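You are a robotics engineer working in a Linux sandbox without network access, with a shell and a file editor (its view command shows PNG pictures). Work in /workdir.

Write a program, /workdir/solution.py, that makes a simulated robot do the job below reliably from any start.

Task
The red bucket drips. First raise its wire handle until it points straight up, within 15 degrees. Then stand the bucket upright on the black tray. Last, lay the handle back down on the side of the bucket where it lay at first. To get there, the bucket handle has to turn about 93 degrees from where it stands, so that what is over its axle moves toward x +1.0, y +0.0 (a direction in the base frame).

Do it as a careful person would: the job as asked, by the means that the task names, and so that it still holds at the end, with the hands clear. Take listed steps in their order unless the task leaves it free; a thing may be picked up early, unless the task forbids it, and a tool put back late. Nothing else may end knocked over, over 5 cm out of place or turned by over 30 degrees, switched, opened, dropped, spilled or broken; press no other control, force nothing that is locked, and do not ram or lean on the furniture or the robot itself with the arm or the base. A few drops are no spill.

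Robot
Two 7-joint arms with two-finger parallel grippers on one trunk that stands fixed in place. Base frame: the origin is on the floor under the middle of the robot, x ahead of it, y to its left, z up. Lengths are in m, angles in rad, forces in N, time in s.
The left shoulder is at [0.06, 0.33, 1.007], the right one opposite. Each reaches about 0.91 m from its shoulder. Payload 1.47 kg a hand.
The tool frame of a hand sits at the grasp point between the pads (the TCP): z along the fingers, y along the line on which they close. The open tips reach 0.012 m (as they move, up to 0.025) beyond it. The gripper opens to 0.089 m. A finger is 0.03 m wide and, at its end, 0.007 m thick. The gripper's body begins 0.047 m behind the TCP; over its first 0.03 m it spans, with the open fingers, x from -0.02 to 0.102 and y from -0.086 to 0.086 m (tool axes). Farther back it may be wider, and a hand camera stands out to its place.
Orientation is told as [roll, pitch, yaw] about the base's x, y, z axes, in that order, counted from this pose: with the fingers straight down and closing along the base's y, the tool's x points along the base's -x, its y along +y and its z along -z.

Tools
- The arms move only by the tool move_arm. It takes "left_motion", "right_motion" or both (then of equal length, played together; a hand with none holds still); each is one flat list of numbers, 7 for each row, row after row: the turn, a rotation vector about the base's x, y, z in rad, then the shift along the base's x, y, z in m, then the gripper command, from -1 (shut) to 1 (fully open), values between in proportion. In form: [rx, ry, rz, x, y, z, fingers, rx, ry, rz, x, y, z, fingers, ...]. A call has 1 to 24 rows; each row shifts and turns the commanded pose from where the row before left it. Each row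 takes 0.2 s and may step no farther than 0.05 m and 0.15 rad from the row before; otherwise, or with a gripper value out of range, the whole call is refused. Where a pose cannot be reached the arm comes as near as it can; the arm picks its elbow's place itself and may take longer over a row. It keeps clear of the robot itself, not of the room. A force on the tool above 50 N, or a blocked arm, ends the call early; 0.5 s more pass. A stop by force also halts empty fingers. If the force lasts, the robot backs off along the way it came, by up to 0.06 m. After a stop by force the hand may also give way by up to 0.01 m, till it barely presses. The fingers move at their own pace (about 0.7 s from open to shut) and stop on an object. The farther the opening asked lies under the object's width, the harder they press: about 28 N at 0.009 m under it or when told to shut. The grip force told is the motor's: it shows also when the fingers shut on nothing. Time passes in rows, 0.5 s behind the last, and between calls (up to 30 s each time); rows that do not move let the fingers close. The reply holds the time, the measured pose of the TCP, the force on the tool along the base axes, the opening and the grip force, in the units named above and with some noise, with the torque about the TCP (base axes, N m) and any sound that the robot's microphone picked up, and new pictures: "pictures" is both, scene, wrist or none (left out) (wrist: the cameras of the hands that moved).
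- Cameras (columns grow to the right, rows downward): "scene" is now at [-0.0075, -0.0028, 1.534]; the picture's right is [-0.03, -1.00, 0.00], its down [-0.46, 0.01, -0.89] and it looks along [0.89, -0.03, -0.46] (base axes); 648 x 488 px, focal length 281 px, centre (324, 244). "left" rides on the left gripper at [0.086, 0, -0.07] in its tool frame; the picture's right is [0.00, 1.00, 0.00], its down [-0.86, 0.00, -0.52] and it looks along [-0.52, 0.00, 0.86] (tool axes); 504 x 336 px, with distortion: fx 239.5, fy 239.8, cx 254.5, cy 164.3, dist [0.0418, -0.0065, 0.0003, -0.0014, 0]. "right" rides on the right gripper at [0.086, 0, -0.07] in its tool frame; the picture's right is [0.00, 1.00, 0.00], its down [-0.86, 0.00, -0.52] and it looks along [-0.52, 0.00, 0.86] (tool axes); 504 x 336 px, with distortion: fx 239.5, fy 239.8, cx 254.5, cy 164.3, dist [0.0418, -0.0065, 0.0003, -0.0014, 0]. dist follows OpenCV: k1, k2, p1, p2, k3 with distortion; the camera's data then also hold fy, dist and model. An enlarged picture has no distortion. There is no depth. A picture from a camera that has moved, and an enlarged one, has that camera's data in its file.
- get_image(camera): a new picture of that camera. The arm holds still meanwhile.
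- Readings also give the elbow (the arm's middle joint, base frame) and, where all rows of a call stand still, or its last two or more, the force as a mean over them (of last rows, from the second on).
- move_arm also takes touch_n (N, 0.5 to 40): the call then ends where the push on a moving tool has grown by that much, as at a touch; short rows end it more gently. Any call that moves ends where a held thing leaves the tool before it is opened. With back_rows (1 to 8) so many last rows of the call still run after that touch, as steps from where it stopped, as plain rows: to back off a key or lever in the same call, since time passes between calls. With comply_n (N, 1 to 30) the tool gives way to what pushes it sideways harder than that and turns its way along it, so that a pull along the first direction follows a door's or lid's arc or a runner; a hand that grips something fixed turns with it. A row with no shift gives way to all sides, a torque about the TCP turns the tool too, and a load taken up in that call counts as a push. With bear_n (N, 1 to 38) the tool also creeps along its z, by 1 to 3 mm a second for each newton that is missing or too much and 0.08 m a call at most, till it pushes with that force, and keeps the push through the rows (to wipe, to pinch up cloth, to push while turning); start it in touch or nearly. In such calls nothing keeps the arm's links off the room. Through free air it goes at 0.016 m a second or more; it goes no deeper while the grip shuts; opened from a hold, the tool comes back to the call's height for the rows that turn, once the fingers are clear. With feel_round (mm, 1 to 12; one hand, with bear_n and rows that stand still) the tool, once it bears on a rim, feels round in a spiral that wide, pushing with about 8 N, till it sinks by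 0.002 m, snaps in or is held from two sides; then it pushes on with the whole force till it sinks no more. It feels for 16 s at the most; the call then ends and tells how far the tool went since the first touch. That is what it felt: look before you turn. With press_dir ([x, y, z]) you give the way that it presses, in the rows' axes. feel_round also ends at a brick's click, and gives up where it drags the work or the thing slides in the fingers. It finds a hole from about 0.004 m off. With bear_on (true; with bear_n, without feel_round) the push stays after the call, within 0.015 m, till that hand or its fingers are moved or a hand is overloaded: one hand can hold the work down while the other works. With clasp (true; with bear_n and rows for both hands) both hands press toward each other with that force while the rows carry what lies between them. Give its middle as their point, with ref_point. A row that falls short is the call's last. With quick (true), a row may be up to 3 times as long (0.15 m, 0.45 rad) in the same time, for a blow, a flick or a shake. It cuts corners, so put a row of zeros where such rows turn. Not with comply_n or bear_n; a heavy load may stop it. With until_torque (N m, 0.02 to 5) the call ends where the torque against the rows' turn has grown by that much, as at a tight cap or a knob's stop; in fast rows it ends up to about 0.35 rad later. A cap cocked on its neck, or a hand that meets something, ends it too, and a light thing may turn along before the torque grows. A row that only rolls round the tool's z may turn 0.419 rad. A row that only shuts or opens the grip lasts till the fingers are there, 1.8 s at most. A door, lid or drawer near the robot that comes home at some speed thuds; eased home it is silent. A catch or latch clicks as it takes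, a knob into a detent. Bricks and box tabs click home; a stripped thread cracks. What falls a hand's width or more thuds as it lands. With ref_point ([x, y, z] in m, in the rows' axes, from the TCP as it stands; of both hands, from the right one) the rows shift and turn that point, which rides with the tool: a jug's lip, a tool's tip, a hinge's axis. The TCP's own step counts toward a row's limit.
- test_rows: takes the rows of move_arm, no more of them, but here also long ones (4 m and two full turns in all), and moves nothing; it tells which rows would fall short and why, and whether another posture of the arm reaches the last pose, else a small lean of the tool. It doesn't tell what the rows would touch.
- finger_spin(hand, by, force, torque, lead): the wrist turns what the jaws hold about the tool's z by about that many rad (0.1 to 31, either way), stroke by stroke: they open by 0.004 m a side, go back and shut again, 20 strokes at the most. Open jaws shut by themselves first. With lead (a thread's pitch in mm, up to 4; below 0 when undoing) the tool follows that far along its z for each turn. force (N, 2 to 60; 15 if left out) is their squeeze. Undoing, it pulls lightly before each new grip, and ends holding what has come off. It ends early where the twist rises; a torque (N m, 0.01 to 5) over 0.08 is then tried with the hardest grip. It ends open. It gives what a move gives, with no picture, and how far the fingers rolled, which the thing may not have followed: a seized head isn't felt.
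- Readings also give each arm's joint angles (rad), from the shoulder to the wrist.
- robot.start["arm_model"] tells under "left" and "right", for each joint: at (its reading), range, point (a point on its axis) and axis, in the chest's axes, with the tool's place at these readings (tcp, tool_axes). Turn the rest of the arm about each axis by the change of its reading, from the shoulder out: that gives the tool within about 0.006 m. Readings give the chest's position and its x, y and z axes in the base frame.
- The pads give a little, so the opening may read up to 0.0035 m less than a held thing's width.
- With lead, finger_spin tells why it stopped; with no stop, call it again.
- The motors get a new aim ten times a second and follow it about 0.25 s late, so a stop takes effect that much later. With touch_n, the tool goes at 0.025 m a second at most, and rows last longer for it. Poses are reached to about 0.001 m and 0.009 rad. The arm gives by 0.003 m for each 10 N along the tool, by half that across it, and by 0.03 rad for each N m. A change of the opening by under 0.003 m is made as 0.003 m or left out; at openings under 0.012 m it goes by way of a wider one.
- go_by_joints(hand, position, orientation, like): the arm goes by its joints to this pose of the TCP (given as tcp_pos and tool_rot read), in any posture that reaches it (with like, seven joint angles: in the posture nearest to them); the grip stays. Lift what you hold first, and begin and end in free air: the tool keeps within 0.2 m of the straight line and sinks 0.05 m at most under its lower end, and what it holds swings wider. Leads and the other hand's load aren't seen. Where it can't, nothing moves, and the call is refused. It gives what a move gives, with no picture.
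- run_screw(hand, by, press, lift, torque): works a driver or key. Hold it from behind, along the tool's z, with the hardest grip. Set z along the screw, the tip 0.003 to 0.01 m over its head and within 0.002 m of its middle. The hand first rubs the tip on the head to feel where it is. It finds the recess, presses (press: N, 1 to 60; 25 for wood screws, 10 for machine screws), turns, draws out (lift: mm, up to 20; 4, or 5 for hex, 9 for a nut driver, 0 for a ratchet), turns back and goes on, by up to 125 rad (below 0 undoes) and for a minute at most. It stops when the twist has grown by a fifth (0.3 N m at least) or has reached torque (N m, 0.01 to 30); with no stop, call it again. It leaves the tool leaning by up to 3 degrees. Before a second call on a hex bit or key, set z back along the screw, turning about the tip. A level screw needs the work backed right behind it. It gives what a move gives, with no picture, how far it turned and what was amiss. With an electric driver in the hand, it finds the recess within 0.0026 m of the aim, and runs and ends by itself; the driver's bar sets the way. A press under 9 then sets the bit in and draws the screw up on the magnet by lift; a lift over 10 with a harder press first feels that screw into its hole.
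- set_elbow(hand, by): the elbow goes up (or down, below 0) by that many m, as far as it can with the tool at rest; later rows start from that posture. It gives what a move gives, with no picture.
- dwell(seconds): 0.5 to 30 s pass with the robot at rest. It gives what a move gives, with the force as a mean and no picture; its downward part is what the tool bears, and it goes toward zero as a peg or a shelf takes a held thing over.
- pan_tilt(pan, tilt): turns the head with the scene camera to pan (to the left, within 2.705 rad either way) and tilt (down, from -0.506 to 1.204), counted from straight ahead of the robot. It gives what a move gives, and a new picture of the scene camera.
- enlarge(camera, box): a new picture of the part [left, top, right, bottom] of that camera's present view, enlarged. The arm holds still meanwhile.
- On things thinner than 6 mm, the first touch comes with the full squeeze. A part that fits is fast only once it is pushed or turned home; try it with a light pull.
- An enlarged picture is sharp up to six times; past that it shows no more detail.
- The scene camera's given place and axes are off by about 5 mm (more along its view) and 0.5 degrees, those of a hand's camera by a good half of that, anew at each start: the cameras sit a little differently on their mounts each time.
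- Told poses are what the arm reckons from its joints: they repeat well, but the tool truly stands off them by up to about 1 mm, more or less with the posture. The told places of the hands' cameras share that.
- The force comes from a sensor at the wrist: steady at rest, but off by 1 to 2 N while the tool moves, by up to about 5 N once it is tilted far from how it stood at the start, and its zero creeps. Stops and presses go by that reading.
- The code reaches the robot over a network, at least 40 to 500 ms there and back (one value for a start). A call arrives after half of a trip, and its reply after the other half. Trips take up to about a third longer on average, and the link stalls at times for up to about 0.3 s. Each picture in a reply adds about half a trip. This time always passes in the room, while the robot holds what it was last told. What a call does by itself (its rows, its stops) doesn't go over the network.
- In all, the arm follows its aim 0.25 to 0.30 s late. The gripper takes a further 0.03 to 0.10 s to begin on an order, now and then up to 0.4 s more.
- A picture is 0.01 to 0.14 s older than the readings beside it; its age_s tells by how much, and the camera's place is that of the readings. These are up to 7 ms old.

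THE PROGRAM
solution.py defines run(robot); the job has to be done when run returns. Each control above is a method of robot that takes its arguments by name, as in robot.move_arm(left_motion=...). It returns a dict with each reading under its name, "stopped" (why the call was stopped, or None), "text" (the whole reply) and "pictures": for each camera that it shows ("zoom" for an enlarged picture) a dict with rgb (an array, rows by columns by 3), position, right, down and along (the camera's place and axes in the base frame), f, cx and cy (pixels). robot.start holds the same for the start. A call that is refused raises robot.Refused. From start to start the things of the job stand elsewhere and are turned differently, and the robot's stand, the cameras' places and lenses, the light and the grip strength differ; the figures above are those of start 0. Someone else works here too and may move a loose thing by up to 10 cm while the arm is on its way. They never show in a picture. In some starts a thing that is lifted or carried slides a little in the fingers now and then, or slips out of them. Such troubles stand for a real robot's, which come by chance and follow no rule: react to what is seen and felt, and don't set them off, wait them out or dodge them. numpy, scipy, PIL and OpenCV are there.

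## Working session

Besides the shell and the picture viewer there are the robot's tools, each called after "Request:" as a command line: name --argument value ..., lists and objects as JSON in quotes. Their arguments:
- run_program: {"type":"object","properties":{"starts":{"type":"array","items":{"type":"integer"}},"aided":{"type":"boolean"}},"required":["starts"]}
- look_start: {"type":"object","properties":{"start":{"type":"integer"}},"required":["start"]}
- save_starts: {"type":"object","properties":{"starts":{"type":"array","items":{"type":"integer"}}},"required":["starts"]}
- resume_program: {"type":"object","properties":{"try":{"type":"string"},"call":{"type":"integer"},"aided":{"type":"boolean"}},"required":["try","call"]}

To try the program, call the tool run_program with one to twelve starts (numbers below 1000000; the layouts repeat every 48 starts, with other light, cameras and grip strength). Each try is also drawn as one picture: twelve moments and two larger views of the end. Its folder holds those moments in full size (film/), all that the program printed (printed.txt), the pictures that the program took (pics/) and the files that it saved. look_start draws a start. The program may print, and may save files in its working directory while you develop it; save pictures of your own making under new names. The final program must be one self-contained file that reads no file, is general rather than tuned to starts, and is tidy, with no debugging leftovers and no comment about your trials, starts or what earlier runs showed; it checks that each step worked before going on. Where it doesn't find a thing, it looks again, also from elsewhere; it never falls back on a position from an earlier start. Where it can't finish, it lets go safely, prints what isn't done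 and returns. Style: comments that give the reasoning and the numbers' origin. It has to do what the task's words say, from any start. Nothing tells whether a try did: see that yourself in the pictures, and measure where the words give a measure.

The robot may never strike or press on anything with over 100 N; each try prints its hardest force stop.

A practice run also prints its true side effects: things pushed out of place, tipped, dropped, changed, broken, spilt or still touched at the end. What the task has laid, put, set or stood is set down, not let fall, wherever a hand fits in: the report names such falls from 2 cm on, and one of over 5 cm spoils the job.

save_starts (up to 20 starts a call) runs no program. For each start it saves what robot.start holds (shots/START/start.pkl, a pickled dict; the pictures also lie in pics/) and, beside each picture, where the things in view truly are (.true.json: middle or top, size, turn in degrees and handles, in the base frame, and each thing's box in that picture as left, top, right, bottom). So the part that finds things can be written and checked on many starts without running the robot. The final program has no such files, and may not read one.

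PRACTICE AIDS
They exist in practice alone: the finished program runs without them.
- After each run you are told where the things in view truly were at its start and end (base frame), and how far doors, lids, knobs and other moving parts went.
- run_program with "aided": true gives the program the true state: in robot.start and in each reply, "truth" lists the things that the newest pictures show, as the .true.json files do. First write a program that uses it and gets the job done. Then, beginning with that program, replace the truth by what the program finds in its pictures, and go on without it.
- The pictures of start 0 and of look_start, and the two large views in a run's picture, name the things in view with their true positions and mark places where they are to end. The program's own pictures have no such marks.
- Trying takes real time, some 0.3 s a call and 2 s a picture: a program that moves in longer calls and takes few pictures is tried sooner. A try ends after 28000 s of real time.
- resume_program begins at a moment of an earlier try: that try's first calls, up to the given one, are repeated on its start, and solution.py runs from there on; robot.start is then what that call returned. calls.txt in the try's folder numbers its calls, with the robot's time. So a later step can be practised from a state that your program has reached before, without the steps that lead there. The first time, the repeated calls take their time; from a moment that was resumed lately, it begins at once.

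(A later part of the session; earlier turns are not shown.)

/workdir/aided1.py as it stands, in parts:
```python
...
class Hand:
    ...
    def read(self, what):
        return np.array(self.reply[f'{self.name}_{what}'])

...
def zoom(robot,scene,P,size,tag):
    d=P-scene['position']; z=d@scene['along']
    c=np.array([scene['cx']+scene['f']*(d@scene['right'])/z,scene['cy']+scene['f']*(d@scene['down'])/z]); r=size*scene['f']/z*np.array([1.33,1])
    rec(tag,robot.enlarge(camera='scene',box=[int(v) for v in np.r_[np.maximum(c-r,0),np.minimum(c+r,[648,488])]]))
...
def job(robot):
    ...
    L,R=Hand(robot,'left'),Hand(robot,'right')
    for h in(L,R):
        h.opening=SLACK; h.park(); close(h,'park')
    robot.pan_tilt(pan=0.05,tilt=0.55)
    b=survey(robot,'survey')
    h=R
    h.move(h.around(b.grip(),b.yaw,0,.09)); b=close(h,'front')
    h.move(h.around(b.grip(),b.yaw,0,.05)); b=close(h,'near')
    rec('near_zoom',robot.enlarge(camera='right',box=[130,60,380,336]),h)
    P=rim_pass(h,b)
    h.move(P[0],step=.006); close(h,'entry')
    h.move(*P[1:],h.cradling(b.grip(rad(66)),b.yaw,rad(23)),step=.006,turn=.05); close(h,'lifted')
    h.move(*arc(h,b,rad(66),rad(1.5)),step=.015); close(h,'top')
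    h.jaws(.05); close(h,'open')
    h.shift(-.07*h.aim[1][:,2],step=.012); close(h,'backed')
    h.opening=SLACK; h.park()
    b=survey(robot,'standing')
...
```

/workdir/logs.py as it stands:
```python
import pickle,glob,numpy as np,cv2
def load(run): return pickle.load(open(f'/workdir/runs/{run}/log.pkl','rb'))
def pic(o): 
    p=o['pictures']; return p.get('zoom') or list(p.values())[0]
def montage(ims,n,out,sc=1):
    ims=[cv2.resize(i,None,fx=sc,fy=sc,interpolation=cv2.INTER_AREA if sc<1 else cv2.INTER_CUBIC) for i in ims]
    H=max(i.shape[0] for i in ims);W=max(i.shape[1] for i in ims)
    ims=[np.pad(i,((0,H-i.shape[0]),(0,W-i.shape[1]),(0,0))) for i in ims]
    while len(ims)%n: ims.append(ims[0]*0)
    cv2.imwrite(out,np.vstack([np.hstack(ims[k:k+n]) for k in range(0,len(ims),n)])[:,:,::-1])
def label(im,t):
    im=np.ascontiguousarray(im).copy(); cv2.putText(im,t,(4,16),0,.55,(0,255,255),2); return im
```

View /workdir/v/a.png

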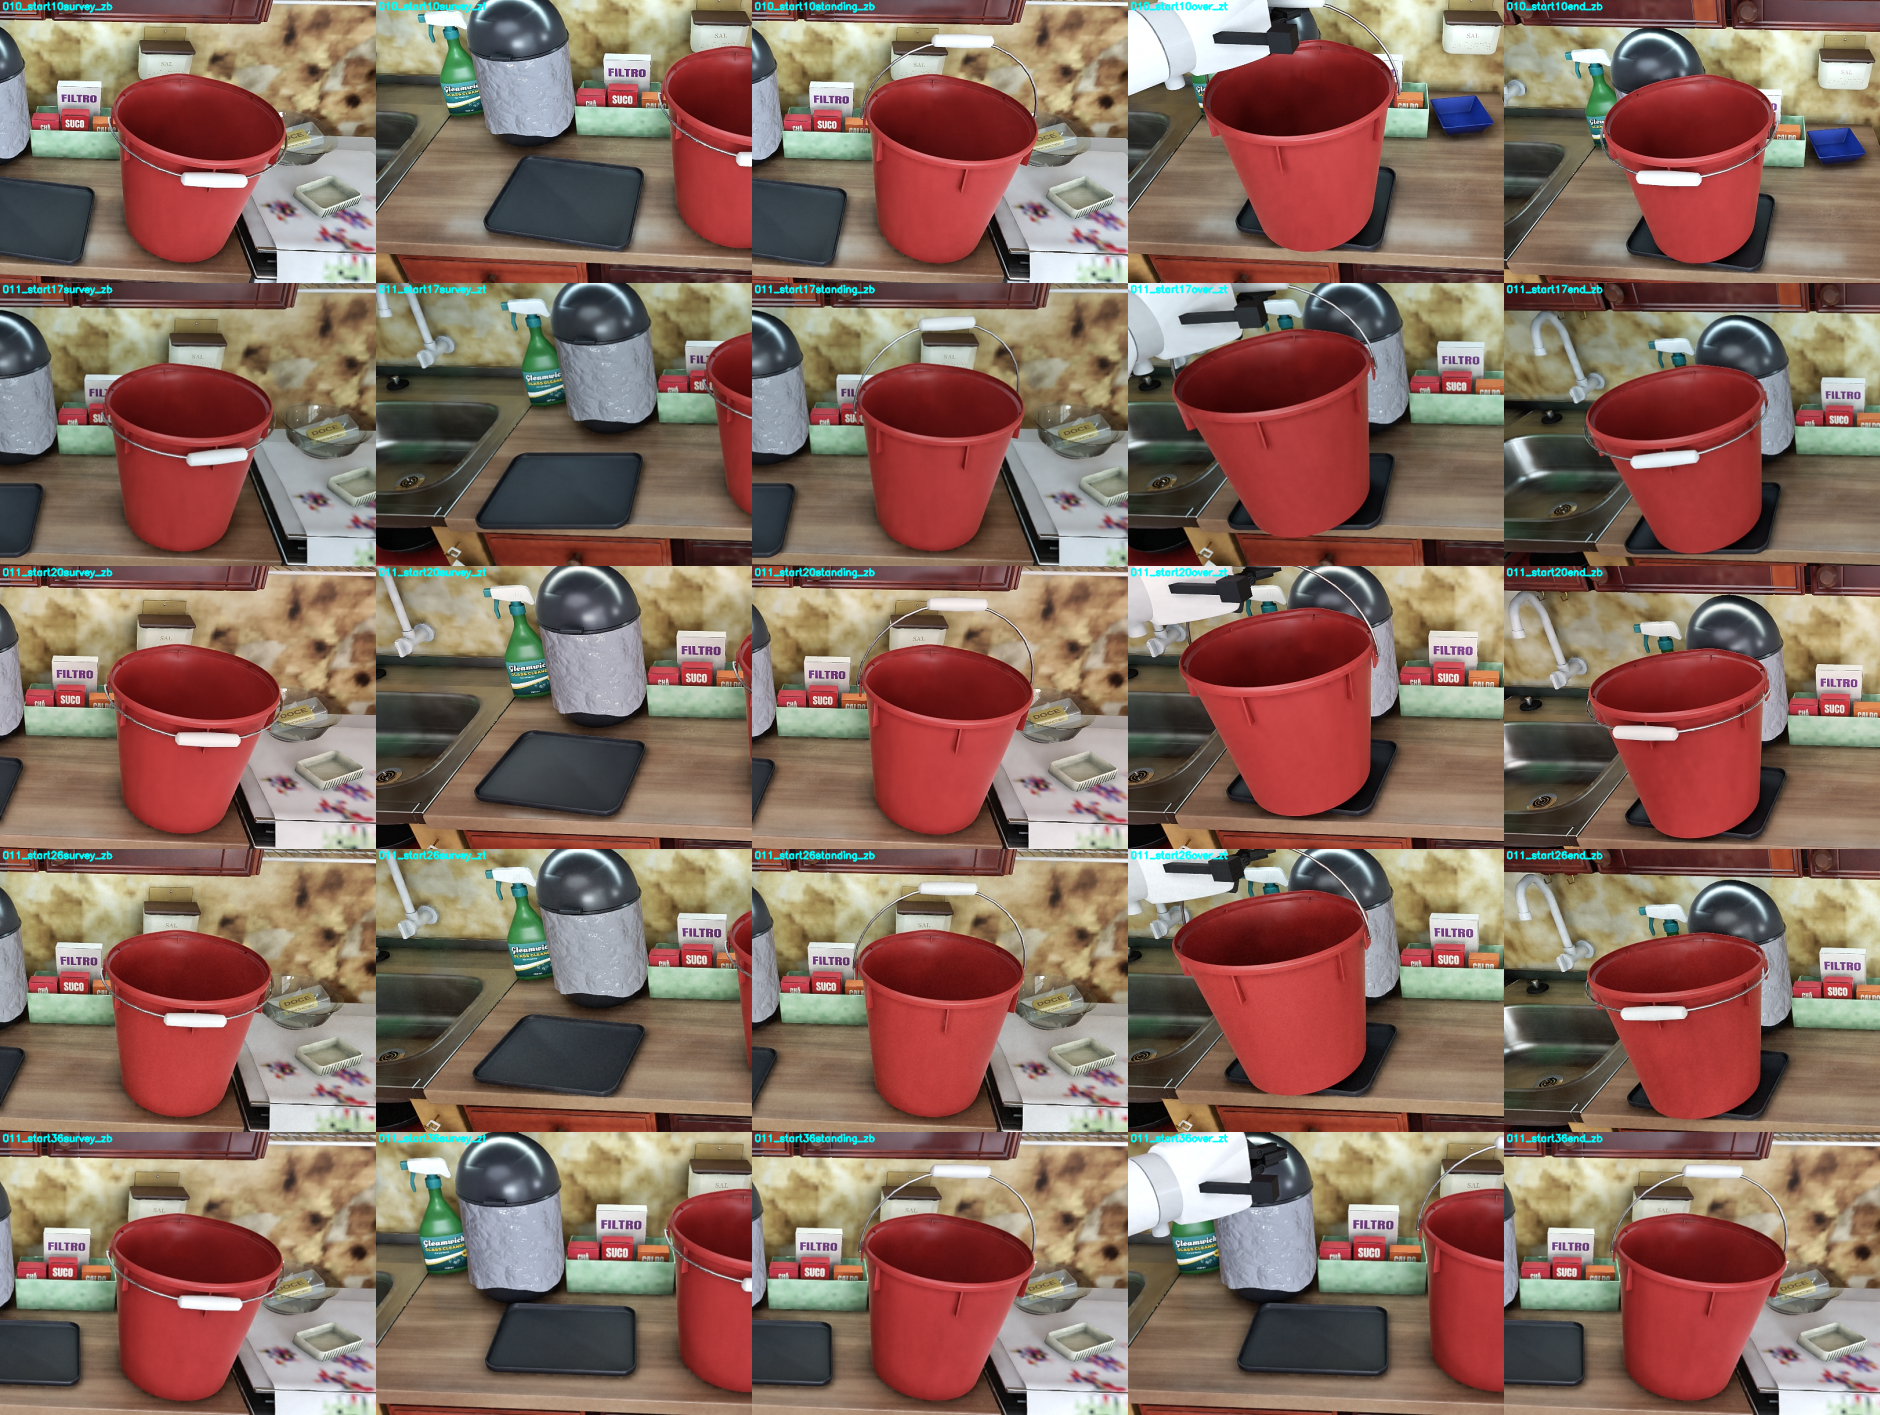

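```bash
cd /workdir && cat > vis.py <<'E'
import cv2
import numpy as np
from scipy.spatial.transform import Rotation

UP = np.array([0.0, 0.0, 1.0])
rad = np.radians
COUNTER_Z = 0.948
AXLE_HEIGHT = 0.245
HANDLE_RADIUS = 0.1455
LYING = rad(93)


def turned(profile, sides=48):
    angle = np.linspace(0, 2 * np.pi, sides, endpoint=False)
    return np.concatenate([np.column_stack([r * np.cos(angle), r * np.sin(angle), np.full(sides, z)]) for r, z in profile])


def spin(x=0.0, y=0.0, z=0.0):
    return cv2.Rodrigues(np.array([x, y, z], float))[0]


class View:
    def __init__(self, picture):
        self.position = np.array(picture['position'])
        self.axes = np.array([picture[name] for name in ('right', 'down', 'along')])
        self.focal = np.array([picture['f'], picture.get('fy', picture['f'])])
        self.centre = np.array([picture['cx'], picture['cy']])
        rgb = np.asarray(picture['rgb'])
        self.size = np.array(rgb.shape[1::-1])
        if picture.get('dist') is not None:
            lens = np.eye(3)
            lens[[0, 1], [0, 1]], lens[:2, 2] = self.focal, self.centre
            maps = cv2.initUndistortRectifyMap(lens, np.array(picture['dist'], float), None, lens, rgb.shape[1::-1], cv2.CV_32FC1)
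            rgb = cv2.remap(rgb, *maps, cv2.INTER_LINEAR, borderMode=cv2.BORDER_REPLICATE)
        self.rgb = rgb
        colour = cv2.GaussianBlur(rgb.astype(np.float32), (0, 0), 0.7)
        r, g, b = colour.transpose(2, 0, 1)
        most, least = colour.max(2), colour.min(2)
        self.shades = {
            'red': np.clip(1.5 * (r - np.maximum(g, b)) / (r + 10), 0, 1),
            'white': np.clip(least / 120, 0, 1) * np.clip(1 - 2.5 * (most - least) / (most + 10), 0, 1),
            'black': np.clip(1.3 - r / 130, 0, 1) * np.clip(1 + 3 * (b - r) / (b + r + 10), 0, 1),
        }

    def depth(self, points):
        return (points - self.position) @ self.axes[2]

    def project(self, points):
        local = (points - self.position) @ self.axes.T
        return self.centre + self.focal * local[..., :2] / np.maximum(local[..., 2:], 0.01)

    def shade(self, name, pixels):
        pixels = pixels.astype(np.float32)
        return cv2.remap(self.shades[name], pixels[..., 0], pixels[..., 1], cv2.INTER_LINEAR, borderMode=cv2.BORDER_REPLICATE)


class Outline:
    def __init__(self, view, points, spacing):
        ahead = np.flatnonzero(view.depth(points) > 0.02)
        pixels = view.project(points)
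        corners = ahead[cv2.convexHull(pixels[ahead].astype(np.float32), returnPoints=False)[:, 0]]
        following = np.roll(corners, -1)
        sides = pixels[following] - pixels[corners]
        self.corners = pixels[corners]
        self.outward = sides[:, ::-1] * [1, -1] / np.linalg.norm(sides, axis=1)[:, None]
        lengths = np.linalg.norm(points[following] - points[corners], axis=1)
        at = np.interp(np.arange(0, lengths.sum(), spacing), np.r_[0, lengths.cumsum()], np.arange(len(corners) + 1))
        side = at.astype(int)
        self.ends, self.share, self.normals = (corners[side], following[side]), (at - side)[:, None], self.outward[side]
        self.keep(np.all(np.abs(view.project(self.marks(points)) / view.size - 0.5) < 0.48, axis=1))

    def marks(self, points):
        return points[self.ends[0]] * (1 - self.share) + points[self.ends[1]] * self.share

    def keep(self, which):
        self.ends, self.share, self.normals = [e[which] for e in self.ends], self.share[which], self.normals[which]

    def covers(self, pixels):
        return (pixels @ self.outward.T - (self.corners * self.outward).sum(1)).max(1) < 2


def outlines(view, parts):
    found = [Outline(view, points, spacing) for points, _, spacing in parts]
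    for k, (points, shade, _) in enumerate(parts):
        for j, other in enumerate(found):
            if j != k and (j < k or parts[j][1] == shade):
                found[k].keep(~other.covers(view.project(found[k].marks(points))))
    return found


def edges(view, marks, normals, shade, reach):
    scale = view.focal[0] / view.depth(marks)
    steps = np.linspace(-1, 1, 41)
    span = np.maximum(reach * scale, 5)
    offsets = span[:, None] * steps
    profile = view.shade(shade, view.project(marks)[:, None] + offsets[..., None] * normals[:, None])
    kernel = np.array([[1, 2, 3, 3, 2, 1, 0, -1, -2, -3, -3, -2, -1]], np.float32) / 12
    drop = cv2.filter2D(profile, -1, kernel, borderType=cv2.BORDER_REPLICATE)
    best = np.argmax(drop * (1 - 0.5 * steps ** 2), axis=1)
    rows = np.arange(len(best))
    return offsets[rows, best], drop[rows, best], span


def fit(view, shape, guess, leeway, reaches, debug=None):
    state = np.array(guess, float)
    for reach in reaches:
        parts = shape(state)
        lines = outlines(view, parts)

        def positions(state):
            return np.concatenate([(view.project(line.marks(part[0])) * line.normals).sum(1) for line, part in zip(lines, shape(state))])

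        seen = [edges(view, line.marks(points), line.normals, shade, reach) if len(line.normals) else np.zeros((3, 0))
                for line, (points, shade, _) in zip(lines, parts)]
        offset, contrast, span = np.concatenate(seen, axis=1)
        now = positions(state)
        slopes = np.column_stack([positions(state + 1e-3 * step) - now for step in np.diag(leeway)]) / 1e-3
        change = np.zeros(len(state))
        for tolerance in (0.6, 0.4, 0.25, 0.25):
            miss = (offset - slopes @ change) / (tolerance * span)
            weight = np.clip(contrast / 0.3, 0, 1) ** 2 / (1 + miss ** 2) ** 2 / (0.5 * span) ** 2
            change = np.linalg.solve(slopes.T @ (slopes * weight[:, None]) + np.eye(len(state)),
                                     slopes.T @ (weight * offset) + (guess - state) / leeway)
        state += change * leeway
        if debug is not None: debug[:] = [(view.project(l.marks(p[0])), l.normals, s) for l, p, s in zip(lines, parts, seen)]
    match = [np.mean((np.abs(o) < 0.4 * s) & (c > 0.12)) if len(o) else 0.0 for o, c, s in seen]
    return state, match


SH = dict(rl=0.138, zl0=0.010, zl1=0.020, rt=0.136, rw=0.127, rf=0.099, zf=-0.243, sp=0.145, zs=0.02, g0=0.0102, g1=0.009, l1=0.043, g2=0.004, l2=0.047, hr=HANDLE_RADIUS)
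def build(SH):
    globals().update(SH)
    LIP = np.vstack([turned([(rl, zl0), (rt, zl1)]), [sp, 0, zs]])
    WALL = turned([(rw, zl0), (rf, zf)])
    GRIP = turned([(g2, -l2), (g1, -l1), ((2*g0+g1)/3+.0001, -l1/2), (g0, 0), ((2*g0+g1)/3+.0001, l1/2), (g1, l1), (g2, l2)], 24)[:, [0, 2, 1]] + hr * UP
    return LIP, WALL, GRIP
LIP, WALL, GRIP = build(SH)


def bucket_shape(state):
    axle, (yaw, roll, pitch, swing) = state[:3], state[3:]
    axes = spin(roll, pitch) @ spin(z=yaw)
    return [(axle + GRIP @ (axes @ spin(y=-swing)).T, 'white', 0.003), (axle + LIP @ axes.T, 'red', 0.01), (axle + WALL @ axes.T, 'red', 0.01)]
E
cat > vt.py <<'E'
from logs import *
import vis
from vis import *
np.set_printoptions(precision=1,suppress=True,linewidth=200)
RUNS=[r[5:] for r in sorted(glob.glob('runs/01[01]_*'))]
def true_state(T):
    h,b=T['bucket handle'],T['bucket']; C=np.array(h['pivot']); c=np.array(b['centre'])
    up=C-c; up/=np.linalg.norm(up)
    if b['tilt']==0: up=UP
    return np.r_[C,rad(b['yaw']+90),-up[1],up[0],rad(h['now'])]
U=np.r_[[1000]*3,[57.3]*4]
def draw(view,dbg,sc=1):
    im=cv2.resize(view.rgb,None,fx=sc,fy=sc,interpolation=cv2.INTER_CUBIC).copy()
    for px,n,(o,c,s) in dbg:
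        for p,nn,oo,cc in zip(px,n,o,c):
            a=(p+.5)*sc-.5;b=(p+nn*oo+.5)*sc-.5
            cv2.line(im,tuple(np.round(a*16).astype(int)),tuple(np.round(b*16).astype(int)),(0,255,255) if cc>.12 else (255,0,255),1,cv2.LINE_AA,4)
            cv2.circle(im,tuple(np.round(a*16).astype(int)),16,(0,255,0) if cc>.12 else (0,0,255),-1,cv2.LINE_AA,4)
    return im
E
python3 - <<'E'
from vt import *
log=load('011_start17'); ims=[]
for t,o,h,T in log:
    if t in('survey_zb','front','lifted','backed','pre','low','end_zb','standing_zb','square'):
        v=View(pic(o)); s=true_state(T); d=[]
        st,m=fit(v,bucket_shape,s,np.array([.01,.01,.003,.05,.01,.01,.05]),[.01,.006,.003,.003],d)
        print(t,(st-s)*U,np.array(m)*100); ims.append(label(draw(v,d,1 if 'z' in t else 1.28),t))
montage(ims[:9],3,'v/a.png')
E
```

```text
survey_zb [-9.6  9.5  1.7  0.6  0.3 -0.  -1.9] [83.3 93.7 44.1]
front [-6.4 -2.3  1.7 -1.2 -0.1  0.4 -0. ] [85.7 85.7 80.6]
lifted [-1.   1.2  3.5  0.5  0.1 -0.2 -0.3] [93.6 74.4  0. ]
backed [-2.3  0.2  4.4  0.2  0.2 -0.1  0.1] [72.7 97.9  0. ]
standing_zb [-10.3  10.2   1.7   0.8   0.2  -0.2   0.4] [85.9 90.5 44.9]
pre [-2.1  0.6  2.5  0.2  0.3  0.1 -0.6] [ 71.4 100.    0. ]
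square [-0.5  1.3  3.7 -0.8  0.2 -0.1  0.6] [93.6 43.2  0. ]
low [-1.8 -0.9  4.5 -1.1 -0.  -0.3 -0.1] [100.   75.6   0. ]
backed [-7.   2.1  3.1  1.1 -0.1  0.4  0.2] [84.4 71.4 87.1]
end_zb [-14.2  -0.3   2.8   0.7  -0.2   0.   -1.4] [84.4 67.7 56.9]
```

View /workdir/v/a.png

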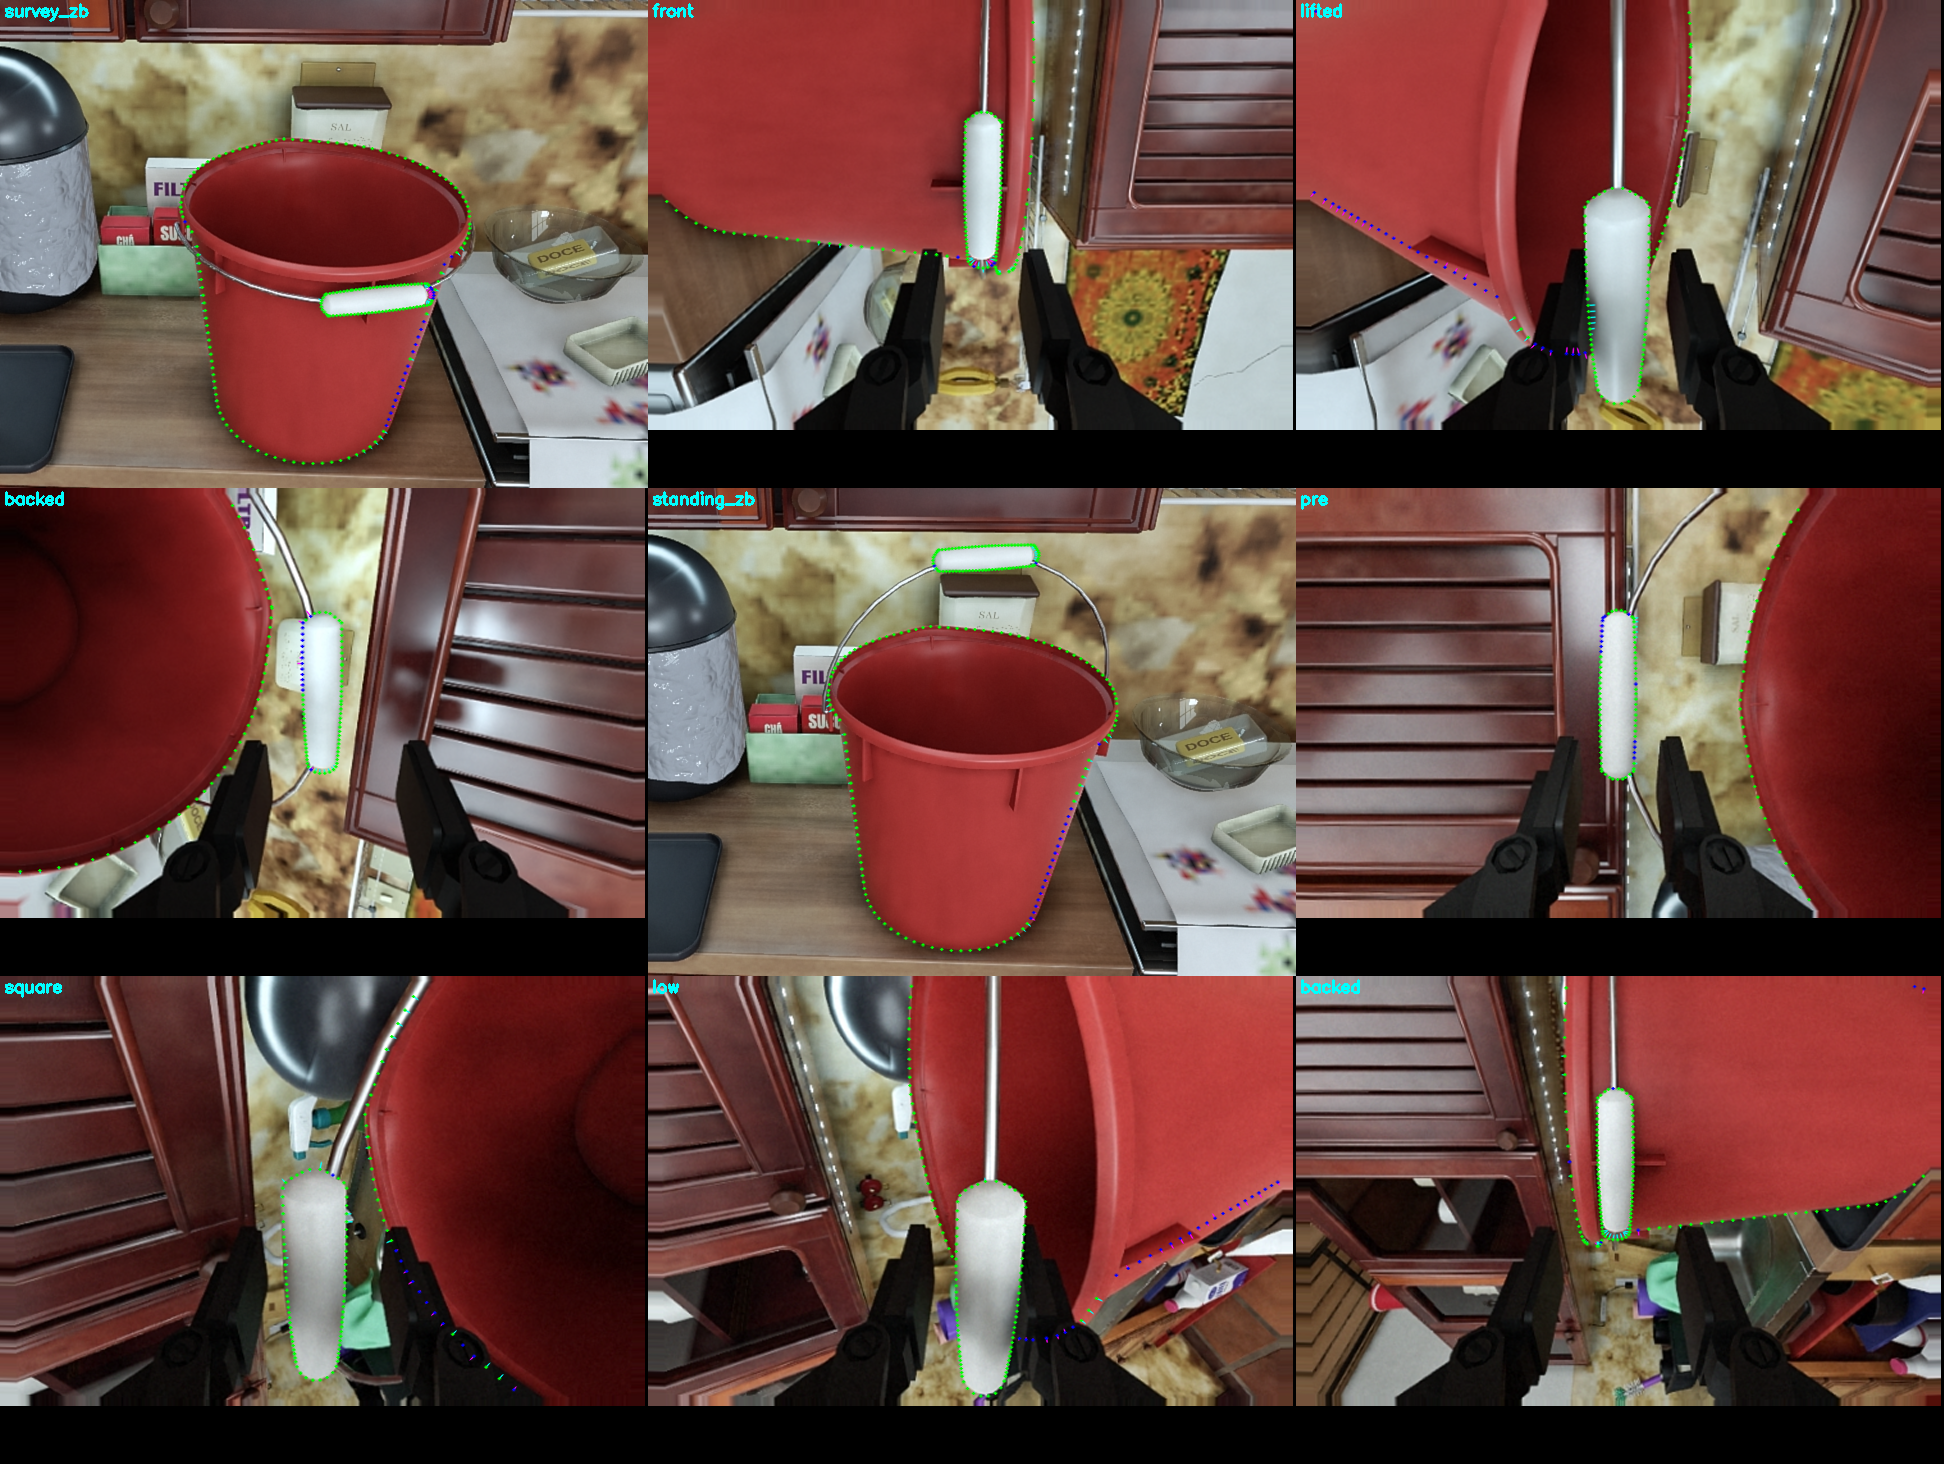

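```bash
cd /workdir && cat > calib.py <<'E'
from vt import *
import copy
views=[]
for r in RUNS:
    for t,o,h,T in load(r):
        if T['bucket']['tilt']!=0 or t in('start','park','near_zoom','survey','standing','over','end','carried','over2','over_zb','over_zt','hanging','down') or t.endswith('_zt'): continue
        if r=='011_start36' and h is not None and 'left' in o['pictures']: continue
        cam='scene' if 'zoom' in o['pictures'] else list(o['pictures'])[0]
        v=View(pic(o)); v.p0=v.position.copy(); v.a0=v.axes.copy(); del v.shades['black'],v.rgb
        v.shades={k:(s*255).astype(np.uint8) for k,s in v.shades.items()}
        views.append((r,cam,t,v,true_state(T)))
_sh=View.shade; View.shade=lambda s,n,p:_sh(s,n,p).astype(np.float32)/255
keys=sorted({(r,c) for r,c,*_ in views}); names=list(SH); ns=len(names)
x=np.r_[[SH[k] for k in names],np.zeros(6*len(keys))]; x0=x.copy()
sig=np.r_[np.full(ns,.004),np.concatenate([[.005,.005,.008,.008,.008,.008] if c=='scene' else [.003,.003,.004,.005,.005,.005] for r,c in keys])]
def setcam(v,e): v.position=v.p0+e[:3]@v.a0; v.axes=spin(*e[3:])@v.a0
def setshape(p): vis.LIP,vis.WALL,vis.GRIP=build(dict(zip(names,p)))
for reach in(.012,.008,.005,.004,.003,.003):
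    H=np.diag(1/sig**2); g=(x0-x)/sig**2; tot=[]
    shapes=[]
    for k in range(ns+1):
        p=x[:ns].copy()
        if k: p[k-1]+=1e-5
        shapes.append(build(dict(zip(names,p))))
    for r,c,t,v,s in views:
        i=ns+6*keys.index((r,c)); e=x[i:i+6]; setcam(v,e)
        vis.LIP,vis.WALL,vis.GRIP=shapes[0]; parts=bucket_shape(s); lines=outlines(v,parts)
        pos=lambda:np.concatenate([(v.project(l.marks(p[0]))*l.normals).sum(1) for l,p in zip(lines,bucket_shape(s))])
        off,con,span=np.concatenate([edges(v,l.marks(p),l.normals,sh,reach) if len(l.normals) else np.zeros((3,0)) for l,(p,sh,_) in zip(lines,parts)],axis=1)
        p0=pos(); J=[]
        for k in range(ns): vis.LIP,vis.WALL,vis.GRIP=shapes[k+1]; J.append((pos()-p0)/1e-5)
        vis.LIP,vis.WALL,vis.GRIP=shapes[0]
        for k in range(6): setcam(v,e+1e-5*np.eye(6)[k]); J.append((pos()-p0)/1e-5)
        J=np.array(J).T; w=np.clip(con/.3,0,1)**2/(1+(off/(.4*span))**2)**2/(1.0*span)**2
        idx=np.r_[np.arange(ns),i+np.arange(6)]
        H[np.ix_(idx,idx)]+=J.T@(J*w[:,None]); g[idx]+=J.T@(w*off); tot.append(np.median(np.abs(off[con>.12])))
    x+=1.3*np.linalg.solve(H,g)
    print(reach,np.mean(tot).round(2),{k:round(float(v),4) for k,v in zip(names,x)},flush=True)
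for n,k in enumerate(keys): print(k,x[ns+6*n:ns+6*n+3]*1000,np.round(x[ns+6*n+3:ns+6*n+6]*57.3,2).tolist())
pickle.dump((dict(zip(names,x)),{k:x[ns+6*n:ns+6*n+6] for n,k in enumerate(keys)}),open('calib.pkl','wb'))
E
time python3 calib.py
```

```text
0.012 3.71 {'rl': 0.1398, 'zl0': 0.0084, 'zl1': 0.0201, 'rt': 0.1356, 'rw': 0.1305, 'rf': 0.1048, 'zf': -0.2429, 'sp': 0.146, 'zs': 0.0211, 'g0': 0.0102, 'g1': 0.0092, 'l1': 0.0413, 'g2': 0.0046, 'l2': 0.0451, 'hr': 0.1446}
0.008 0.98 {'rl': 0.1405, 'zl0': 0.009, 'zl1': 0.0201, 'rt': 0.1359, 'rw': 0.132, 'rf': 0.1051, 'zf': -0.2426, 'sp': 0.1487, 'zs': 0.0199, 'g0': 0.0101, 'g1': 0.0091, 'l1': 0.041, 'g2': 0.004, 'l2': 0.0453, 'hr': 0.1447}
0.005 0.7 {'rl': 0.1406, 'zl0': 0.0096, 'zl1': 0.02, 'rt': 0.1358, 'rw': 0.1322, 'rf': 0.105, 'zf': -0.2428, 'sp': 0.1493, 'zs': 0.0197, 'g0': 0.0102, 'g1': 0.009, 'l1': 0.0409, 'g2': 0.0041, 'l2': 0.0452, 'hr': 0.1447}
0.004 0.64 {'rl': 0.1407, 'zl0': 0.0099, 'zl1': 0.0201, 'rt': 0.1358, 'rw': 0.1323, 'rf': 0.105, 'zf': -0.2428, 'sp': 0.1496, 'zs': 0.0196, 'g0': 0.0102, 'g1': 0.009, 'l1': 0.0408, 'g2': 0.0042, 'l2': 0.0451, 'hr': 0.1447}
0.003 0.61 {'rl': 0.1407, 'zl0': 0.01, 'zl1': 0.0201, 'rt': 0.1357, 'rw': 0.1323, 'rf': 0.105, 'zf': -0.2428, 'sp': 0.1496, 'zs': 0.0196, 'g0': 0.0102, 'g1': 0.009, 'l1': 0.0408, 'g2': 0.0042, 'l2': 0.0451, 'hr': 0.1447}
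0.003 0.61 {'rl': 0.1407, 'zl0': 0.0101, 'zl1': 0.0201, 'rt': 0.1357, 'rw': 0.1323, 'rf': 0.105, 'zf': -0.2428, 'sp': 0.1495, 'zs': 0.0197, 'g0': 0.0102, 'g1': 0.009, 'l1': 0.0408, 'g2': 0.0043, 'l2': 0.0451, 'hr': 0.1447}
('010_start10', 'left') [-0.8 -0.9  4.9] [-0.16, -0.36, 0.2]
('010_start10', 'right') [-0.7  0.4  2.1] [0.11, 0.17, 0.21]
('010_start10', 'scene') [-4.3  0.2 -1. ] [0.46, -0.07, 0.07]
('010_start27', 'left') [ 2.3 -0.2  2.1] [-0.09, -0.14, 0.1]
('010_start27', 'right') [-1.2 -2.1 -4.2] [0.01, -0.25, -0.07]
('010_start27', 'scene') [0.2 0.4 3.2] [-0.1, 0.17, 0.04]
('011_start17', 'left') [ 2.8 -2.   5.1] [0.03, -0.23, -0.03]
('011_start17', 'right') [-3.2 -0.4  5.2] [-0.02, 0.01, -0.05]
('011_start17', 'scene') [4.1 0.  1.2] [-0.17, -0.33, -0.37]
('011_start2', 'left') [ 2.   2.6 -0.3] [0.09, 0.11, -0.02]
('011_start2', 'right') [ 2.2 -2.9  4.6] [0.06, -0.12, 0.26]
('011_start2', 'scene') [ 0.9 -0.1  0.6] [0.14, -0.02, -0.02]
('011_start20', 'left') [ 2.   2.5 -0. ] [0.07, -0.05, 0.0]
('011_start20', 'right') [-2.3 -3.9 -0.1] [-0.06, -0.16, 0.03]
('011_start20', 'scene') [1.  0.8 5.8] [0.05, -0.22, 0.04]
('011_start23', 'left') [ 2.2  5.3 -2. ] [0.12, 0.04, -0.09]
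('011_start23', 'right') [-1.4  0.3  6.6] [0.09, -0.08, 0.08]
('011_start23', 'scene') [-0.8 -3.   6. ] [-0.27, -0.16, 0.43]
('011_start26', 'left') [1.3 1.  2.1] [0.03, 0.02, 0.15]
('011_start26', 'right') [1.7 0.7 3.3] [0.14, -0.28, 0.22]
('011_start26', 'scene') [ 2.4 -1.4 -3.3] [0.15, -0.46, 0.19]
('011_start31', 'left') [ 0.4 -0.3  0.1] [-0.02, 0.01, 0.02]
('011_start31', 'right') [ 0.4 -1.2 -0.1] [-0.07, -0.13, -0.05]
('011_start31', 'scene') [-1.6 -0.4 -1.3] [0.09, 0.22, -0.02]
('011_start36', 'right') [-2.4 -1.2  1.7] [0.04, -0.03, 0.11]
('011_start36', 'scene') [ 0.5  0.5 -0.8] [-0.07, -0.06, 0.03]
('011_start37', 'left') [ 3.2 -0.2 -3.3] [-0.07, -0.26, 0.13]
('011_start37', 'right') [ 3.2 -0.3 -0.5] [0.09, -0.08, 0.21]
('011_start37', 'scene') [-3.7  2.3 -7. ] [0.43, -0.24, 0.34]
real	0m4.923s
user	0m4.767s
sys	0m0.463s
```

```bash
cd /workdir && python3 - <<'E'
from vt import *
cal=pickle.load(open('calib.pkl','rb'))[1]
D=np.diag([-1.,1,-1])
ims=[]
for r in('011_start17','011_start23'):
  log=load(r)
  for t,o,h,T,name in[log[0]+('left',),log[1]+('left',),log[2]+('right',)]:
    h=h or o
    v=View(o['pictures'][name]); e=cal[r,name]; v.position=v.position+e[:3]@v.axes; v.axes=spin(*e[3:])@v.axes
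    p=np.array(h[name+'_tcp_pos']); R=Rotation.from_euler('xyz',h[name+'_tool_rot']).as_matrix()@D; w=h[name+'_opening']
    # tool pose from camera data is steadier
    sc=2.4; im=cv2.resize(v.rgb,None,fx=sc,fy=sc,interpolation=cv2.INTER_CUBIC); im=(255*(im/255)**.6).astype(np.uint8)
    tip=.012 if w>.08 else .024
    for s in(1,-1):
        for x in(-.015,.015):
            for y in(w/2,w/2+.007):
                for z in(tip,tip-.02,tip-.04):
                    q=(v.project(p+R@[x,s*y,z])+.5)*sc-.5; cv2.circle(im,tuple(np.round(q).astype(int)),2,(0,255,0) if x>0 else (255,0,255),-1)
    ims.append(im[400:,200:1000]); print(R.T@(np.array(o['pictures'][name]['position'])-p)*1000, np.round(np.array([o['pictures'][name][k] for k in('right','down','along')])@R,4).tolist(),w)
montage([ims[k] for k in (0,3,1,4,2,5)],2,'v/a.png')
E
```

```text
[ 86.4  -0.1 -70.7] [[0.0006, 1.0, -0.0003], [-0.856, 0.0004, -0.5171], [-0.5171, 0.0007, 0.856]] 0.0888
[ 86.4  -0.9 -70.2] [[0.0019, 1.0001, -0.0006], [-0.8555, 0.0013, -0.5177], [-0.5177, 0.0015, 0.8555]] 0.0297
[ 86.3  -0.5 -69.6] [[0.0025, 1.0, 0.0005], [-0.8566, 0.0023, -0.5159], [-0.516, 0.0009, 0.8566]] 0.0297
[ 87.3   0.1 -70. ] [[0.0006, 1.0, -0.0004], [-0.8555, 0.0003, -0.5179], [-0.5179, 0.0007, 0.8555]] 0.0888
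[ 86.6  -0.9 -69.4] [[0.0013, 1.0, 0.002], [-0.8544, 0.0022, -0.5196], [-0.5196, -0.0011, 0.8545]] 0.0296
[ 86.   -0.2 -69.8] [[-0.0006, 1.0, -0.0005], [-0.8561, -0.0008, -0.517], [-0.517, -0.0, 0.856]] 0.0296
```

View /workdir/v/a.png

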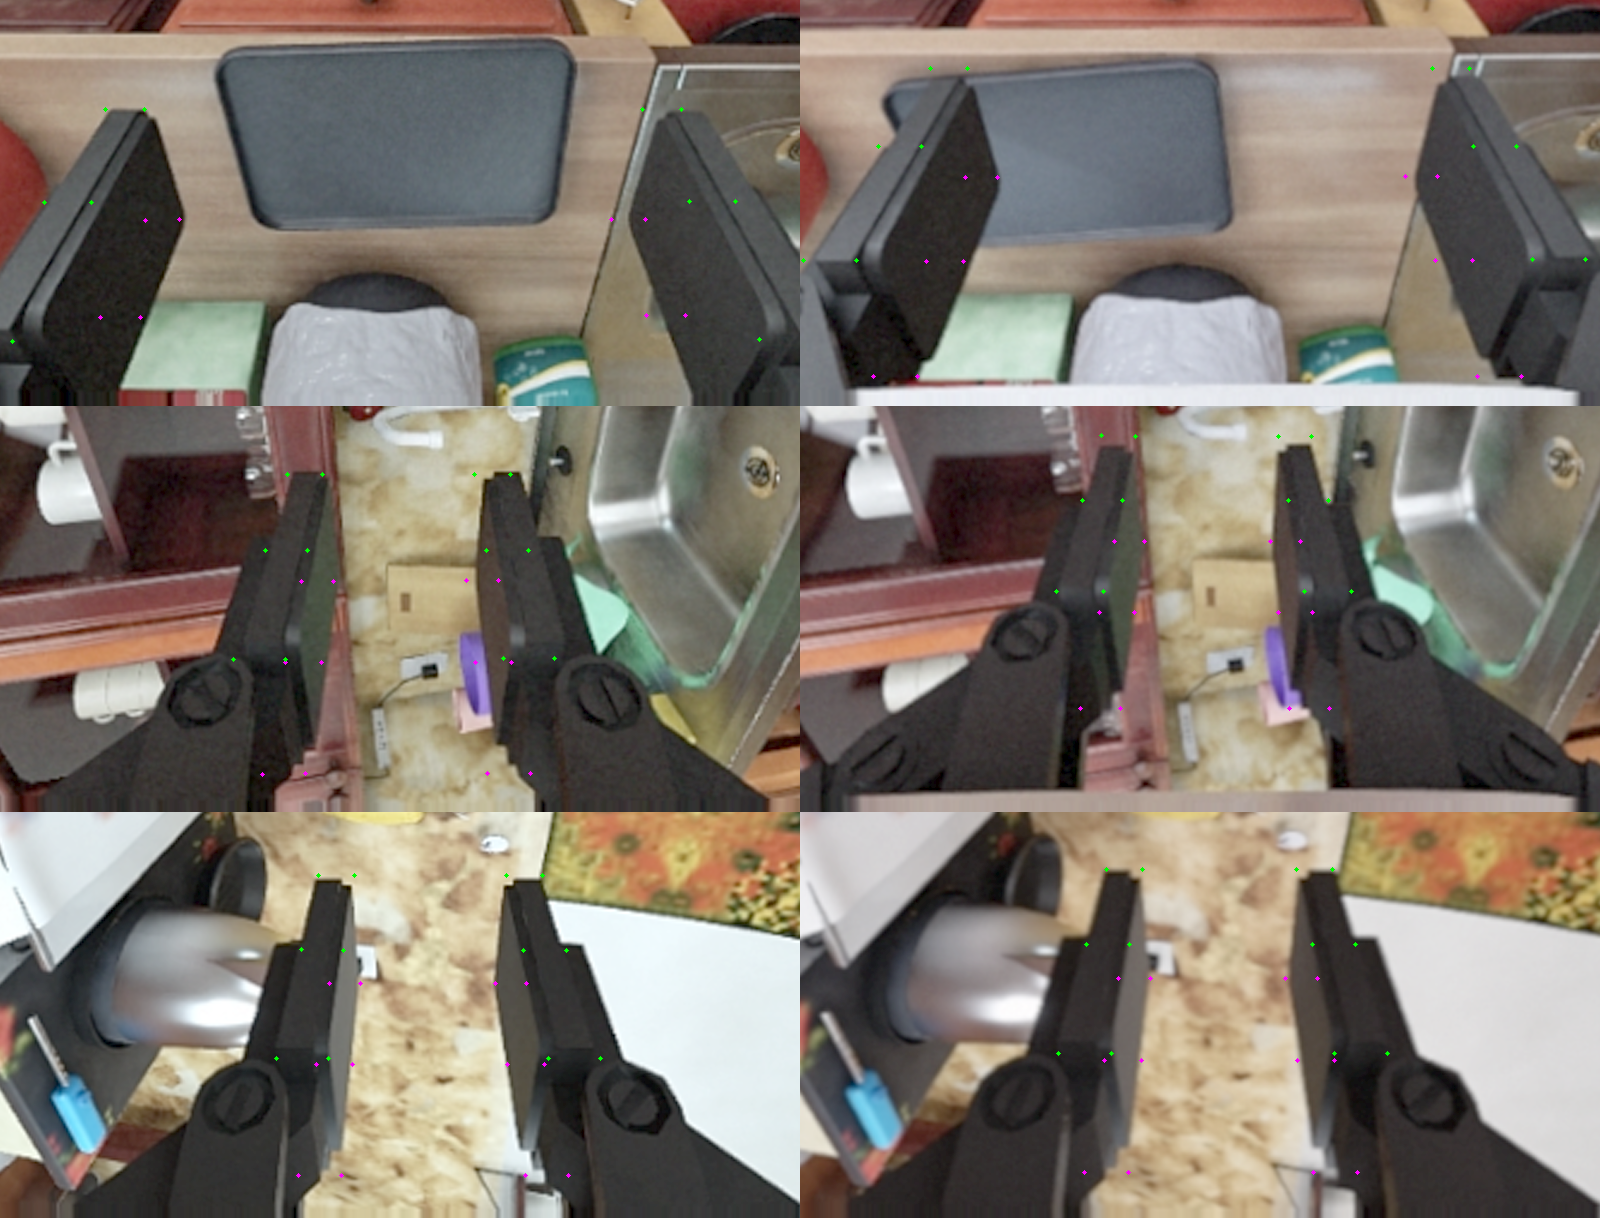

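```bash
cd /workdir && python3 - <<'E'
import re
s=open('vis.py').read()
s=re.sub(r"SH = dict\(.*\)","SH = dict(rl=0.1407, zl0=0.010, zl1=0.020, rt=0.1357, rw=0.1323, rf=0.105, zf=-0.243, sp=0.1495, zs=0.02, g0=0.0102, g1=0.009, l1=0.0408, g2=0.0043, l2=0.0451, hr=0.1447)",s)
s=s.replace("""            'black':""","""            'finger': np.clip(1.5 - most / 60, 0, 1),
            'black':""")
open('vis.py','w').write(s)
E
cat > fing.py <<'E'
from vt import *
cal=pickle.load(open('calib.pkl','rb'))[1]
D=np.diag([-1.,1,-1])
M=[]
for n in range(60):
    S=pickle.load(open(f'shots/{n}/start.pkl','rb'))
    for name in('left','right'):
        c=S['pictures'][name]; p=np.array(S[name+'_tcp_pos']); R=Rotation.from_euler('xyz',S[name+'_tool_rot']).as_matrix()@D
        M.append(np.r_[R.T@(c['position']-p)*1000,(c['along']@R)*1000,c['f'],c['cx'],c['cy'],S[name+'_opening']*1000])
M=np.array(M); print(M.mean(0),M.std(0))
def boxes(p):
    a,b0,b1,tip=p
    return [np.array([[x,s*y,z] for x in(-a,a) for y in(.0444+b0,.0444+b1) for z in(tip,tip-.02)]) for s in(1,-1)]
A=np.array([[0,1,0],[-.856,0,-.517],[-.517,0,.856]])
def toolpose(v):
    R=v.axes.T@A; return v.position-R@[.0864,0,-.07],R
ims=[];P=[]
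for r in RUNS:
    o=load(r)[0][1]
    for name in('left','right'):
        if (r,name) not in cal: continue
        v=View(o['pictures'][name]); p,R=toolpose(v); e=cal[r,name]; v.position=v.position+e[:3]@v.axes; v.axes=spin(*e[3:])@v.axes
        d=[]; st,m=fit(v,lambda s:[(p+b@R.T,'finger',.001) for b in boxes(s)],np.array([.015,0,.007,.012]),np.full(4,.003),[.004,.003,.002,.002],d)
        P.append(st); ims.append(draw(v,d)[150:,60:450])
print(np.array(P)*1000,np.median(P,0)*1000)
montage(ims,4,'v/a.png',1.2)
E
python3 fing.py
```

```text
[  86.3   -0.   -70.2 -517.1    0.1  855.9  239.5  254.5  164.3   88.8] [0.3 0.2 0.7 0.9 1.1 0.5 0.  0.  0.  0.1]
[[14.3 -0.6  7.1 11.1]
 [14.6  0.7  7.9 11.1]
 [16.6 -0.4  5.5  9.8]
 [14.6 -0.   8.9 11.3]
 [14.9 -1.4  6.1 12.4]
 [14.2 -0.2  7.2 10.2]
 [14.6 -0.2  6.4  9.7]
 [14.8  1.3  8.4 10.9]
 [11.6 -0.2  7.  13.5]
 [14.8  0.8  7.6 11.3]
 [12.9 -0.4  8.9 11.8]
 [14.4  0.9  8.1 10.8]
 [14.4 -1.3  5.9 10.5]
 [14.2  0.7  7.9 10.7]
 [14.3 -1.2  7.1 11.5]
 [14.8  0.5  8.7 10.9]
 [14.6 -0.1  8.   9.9]
 [13.2 -2.8  6.1 12.4]
 [14.3  0.3  8.4 11.9]] [14.4 -0.2  7.6 11.1]
```

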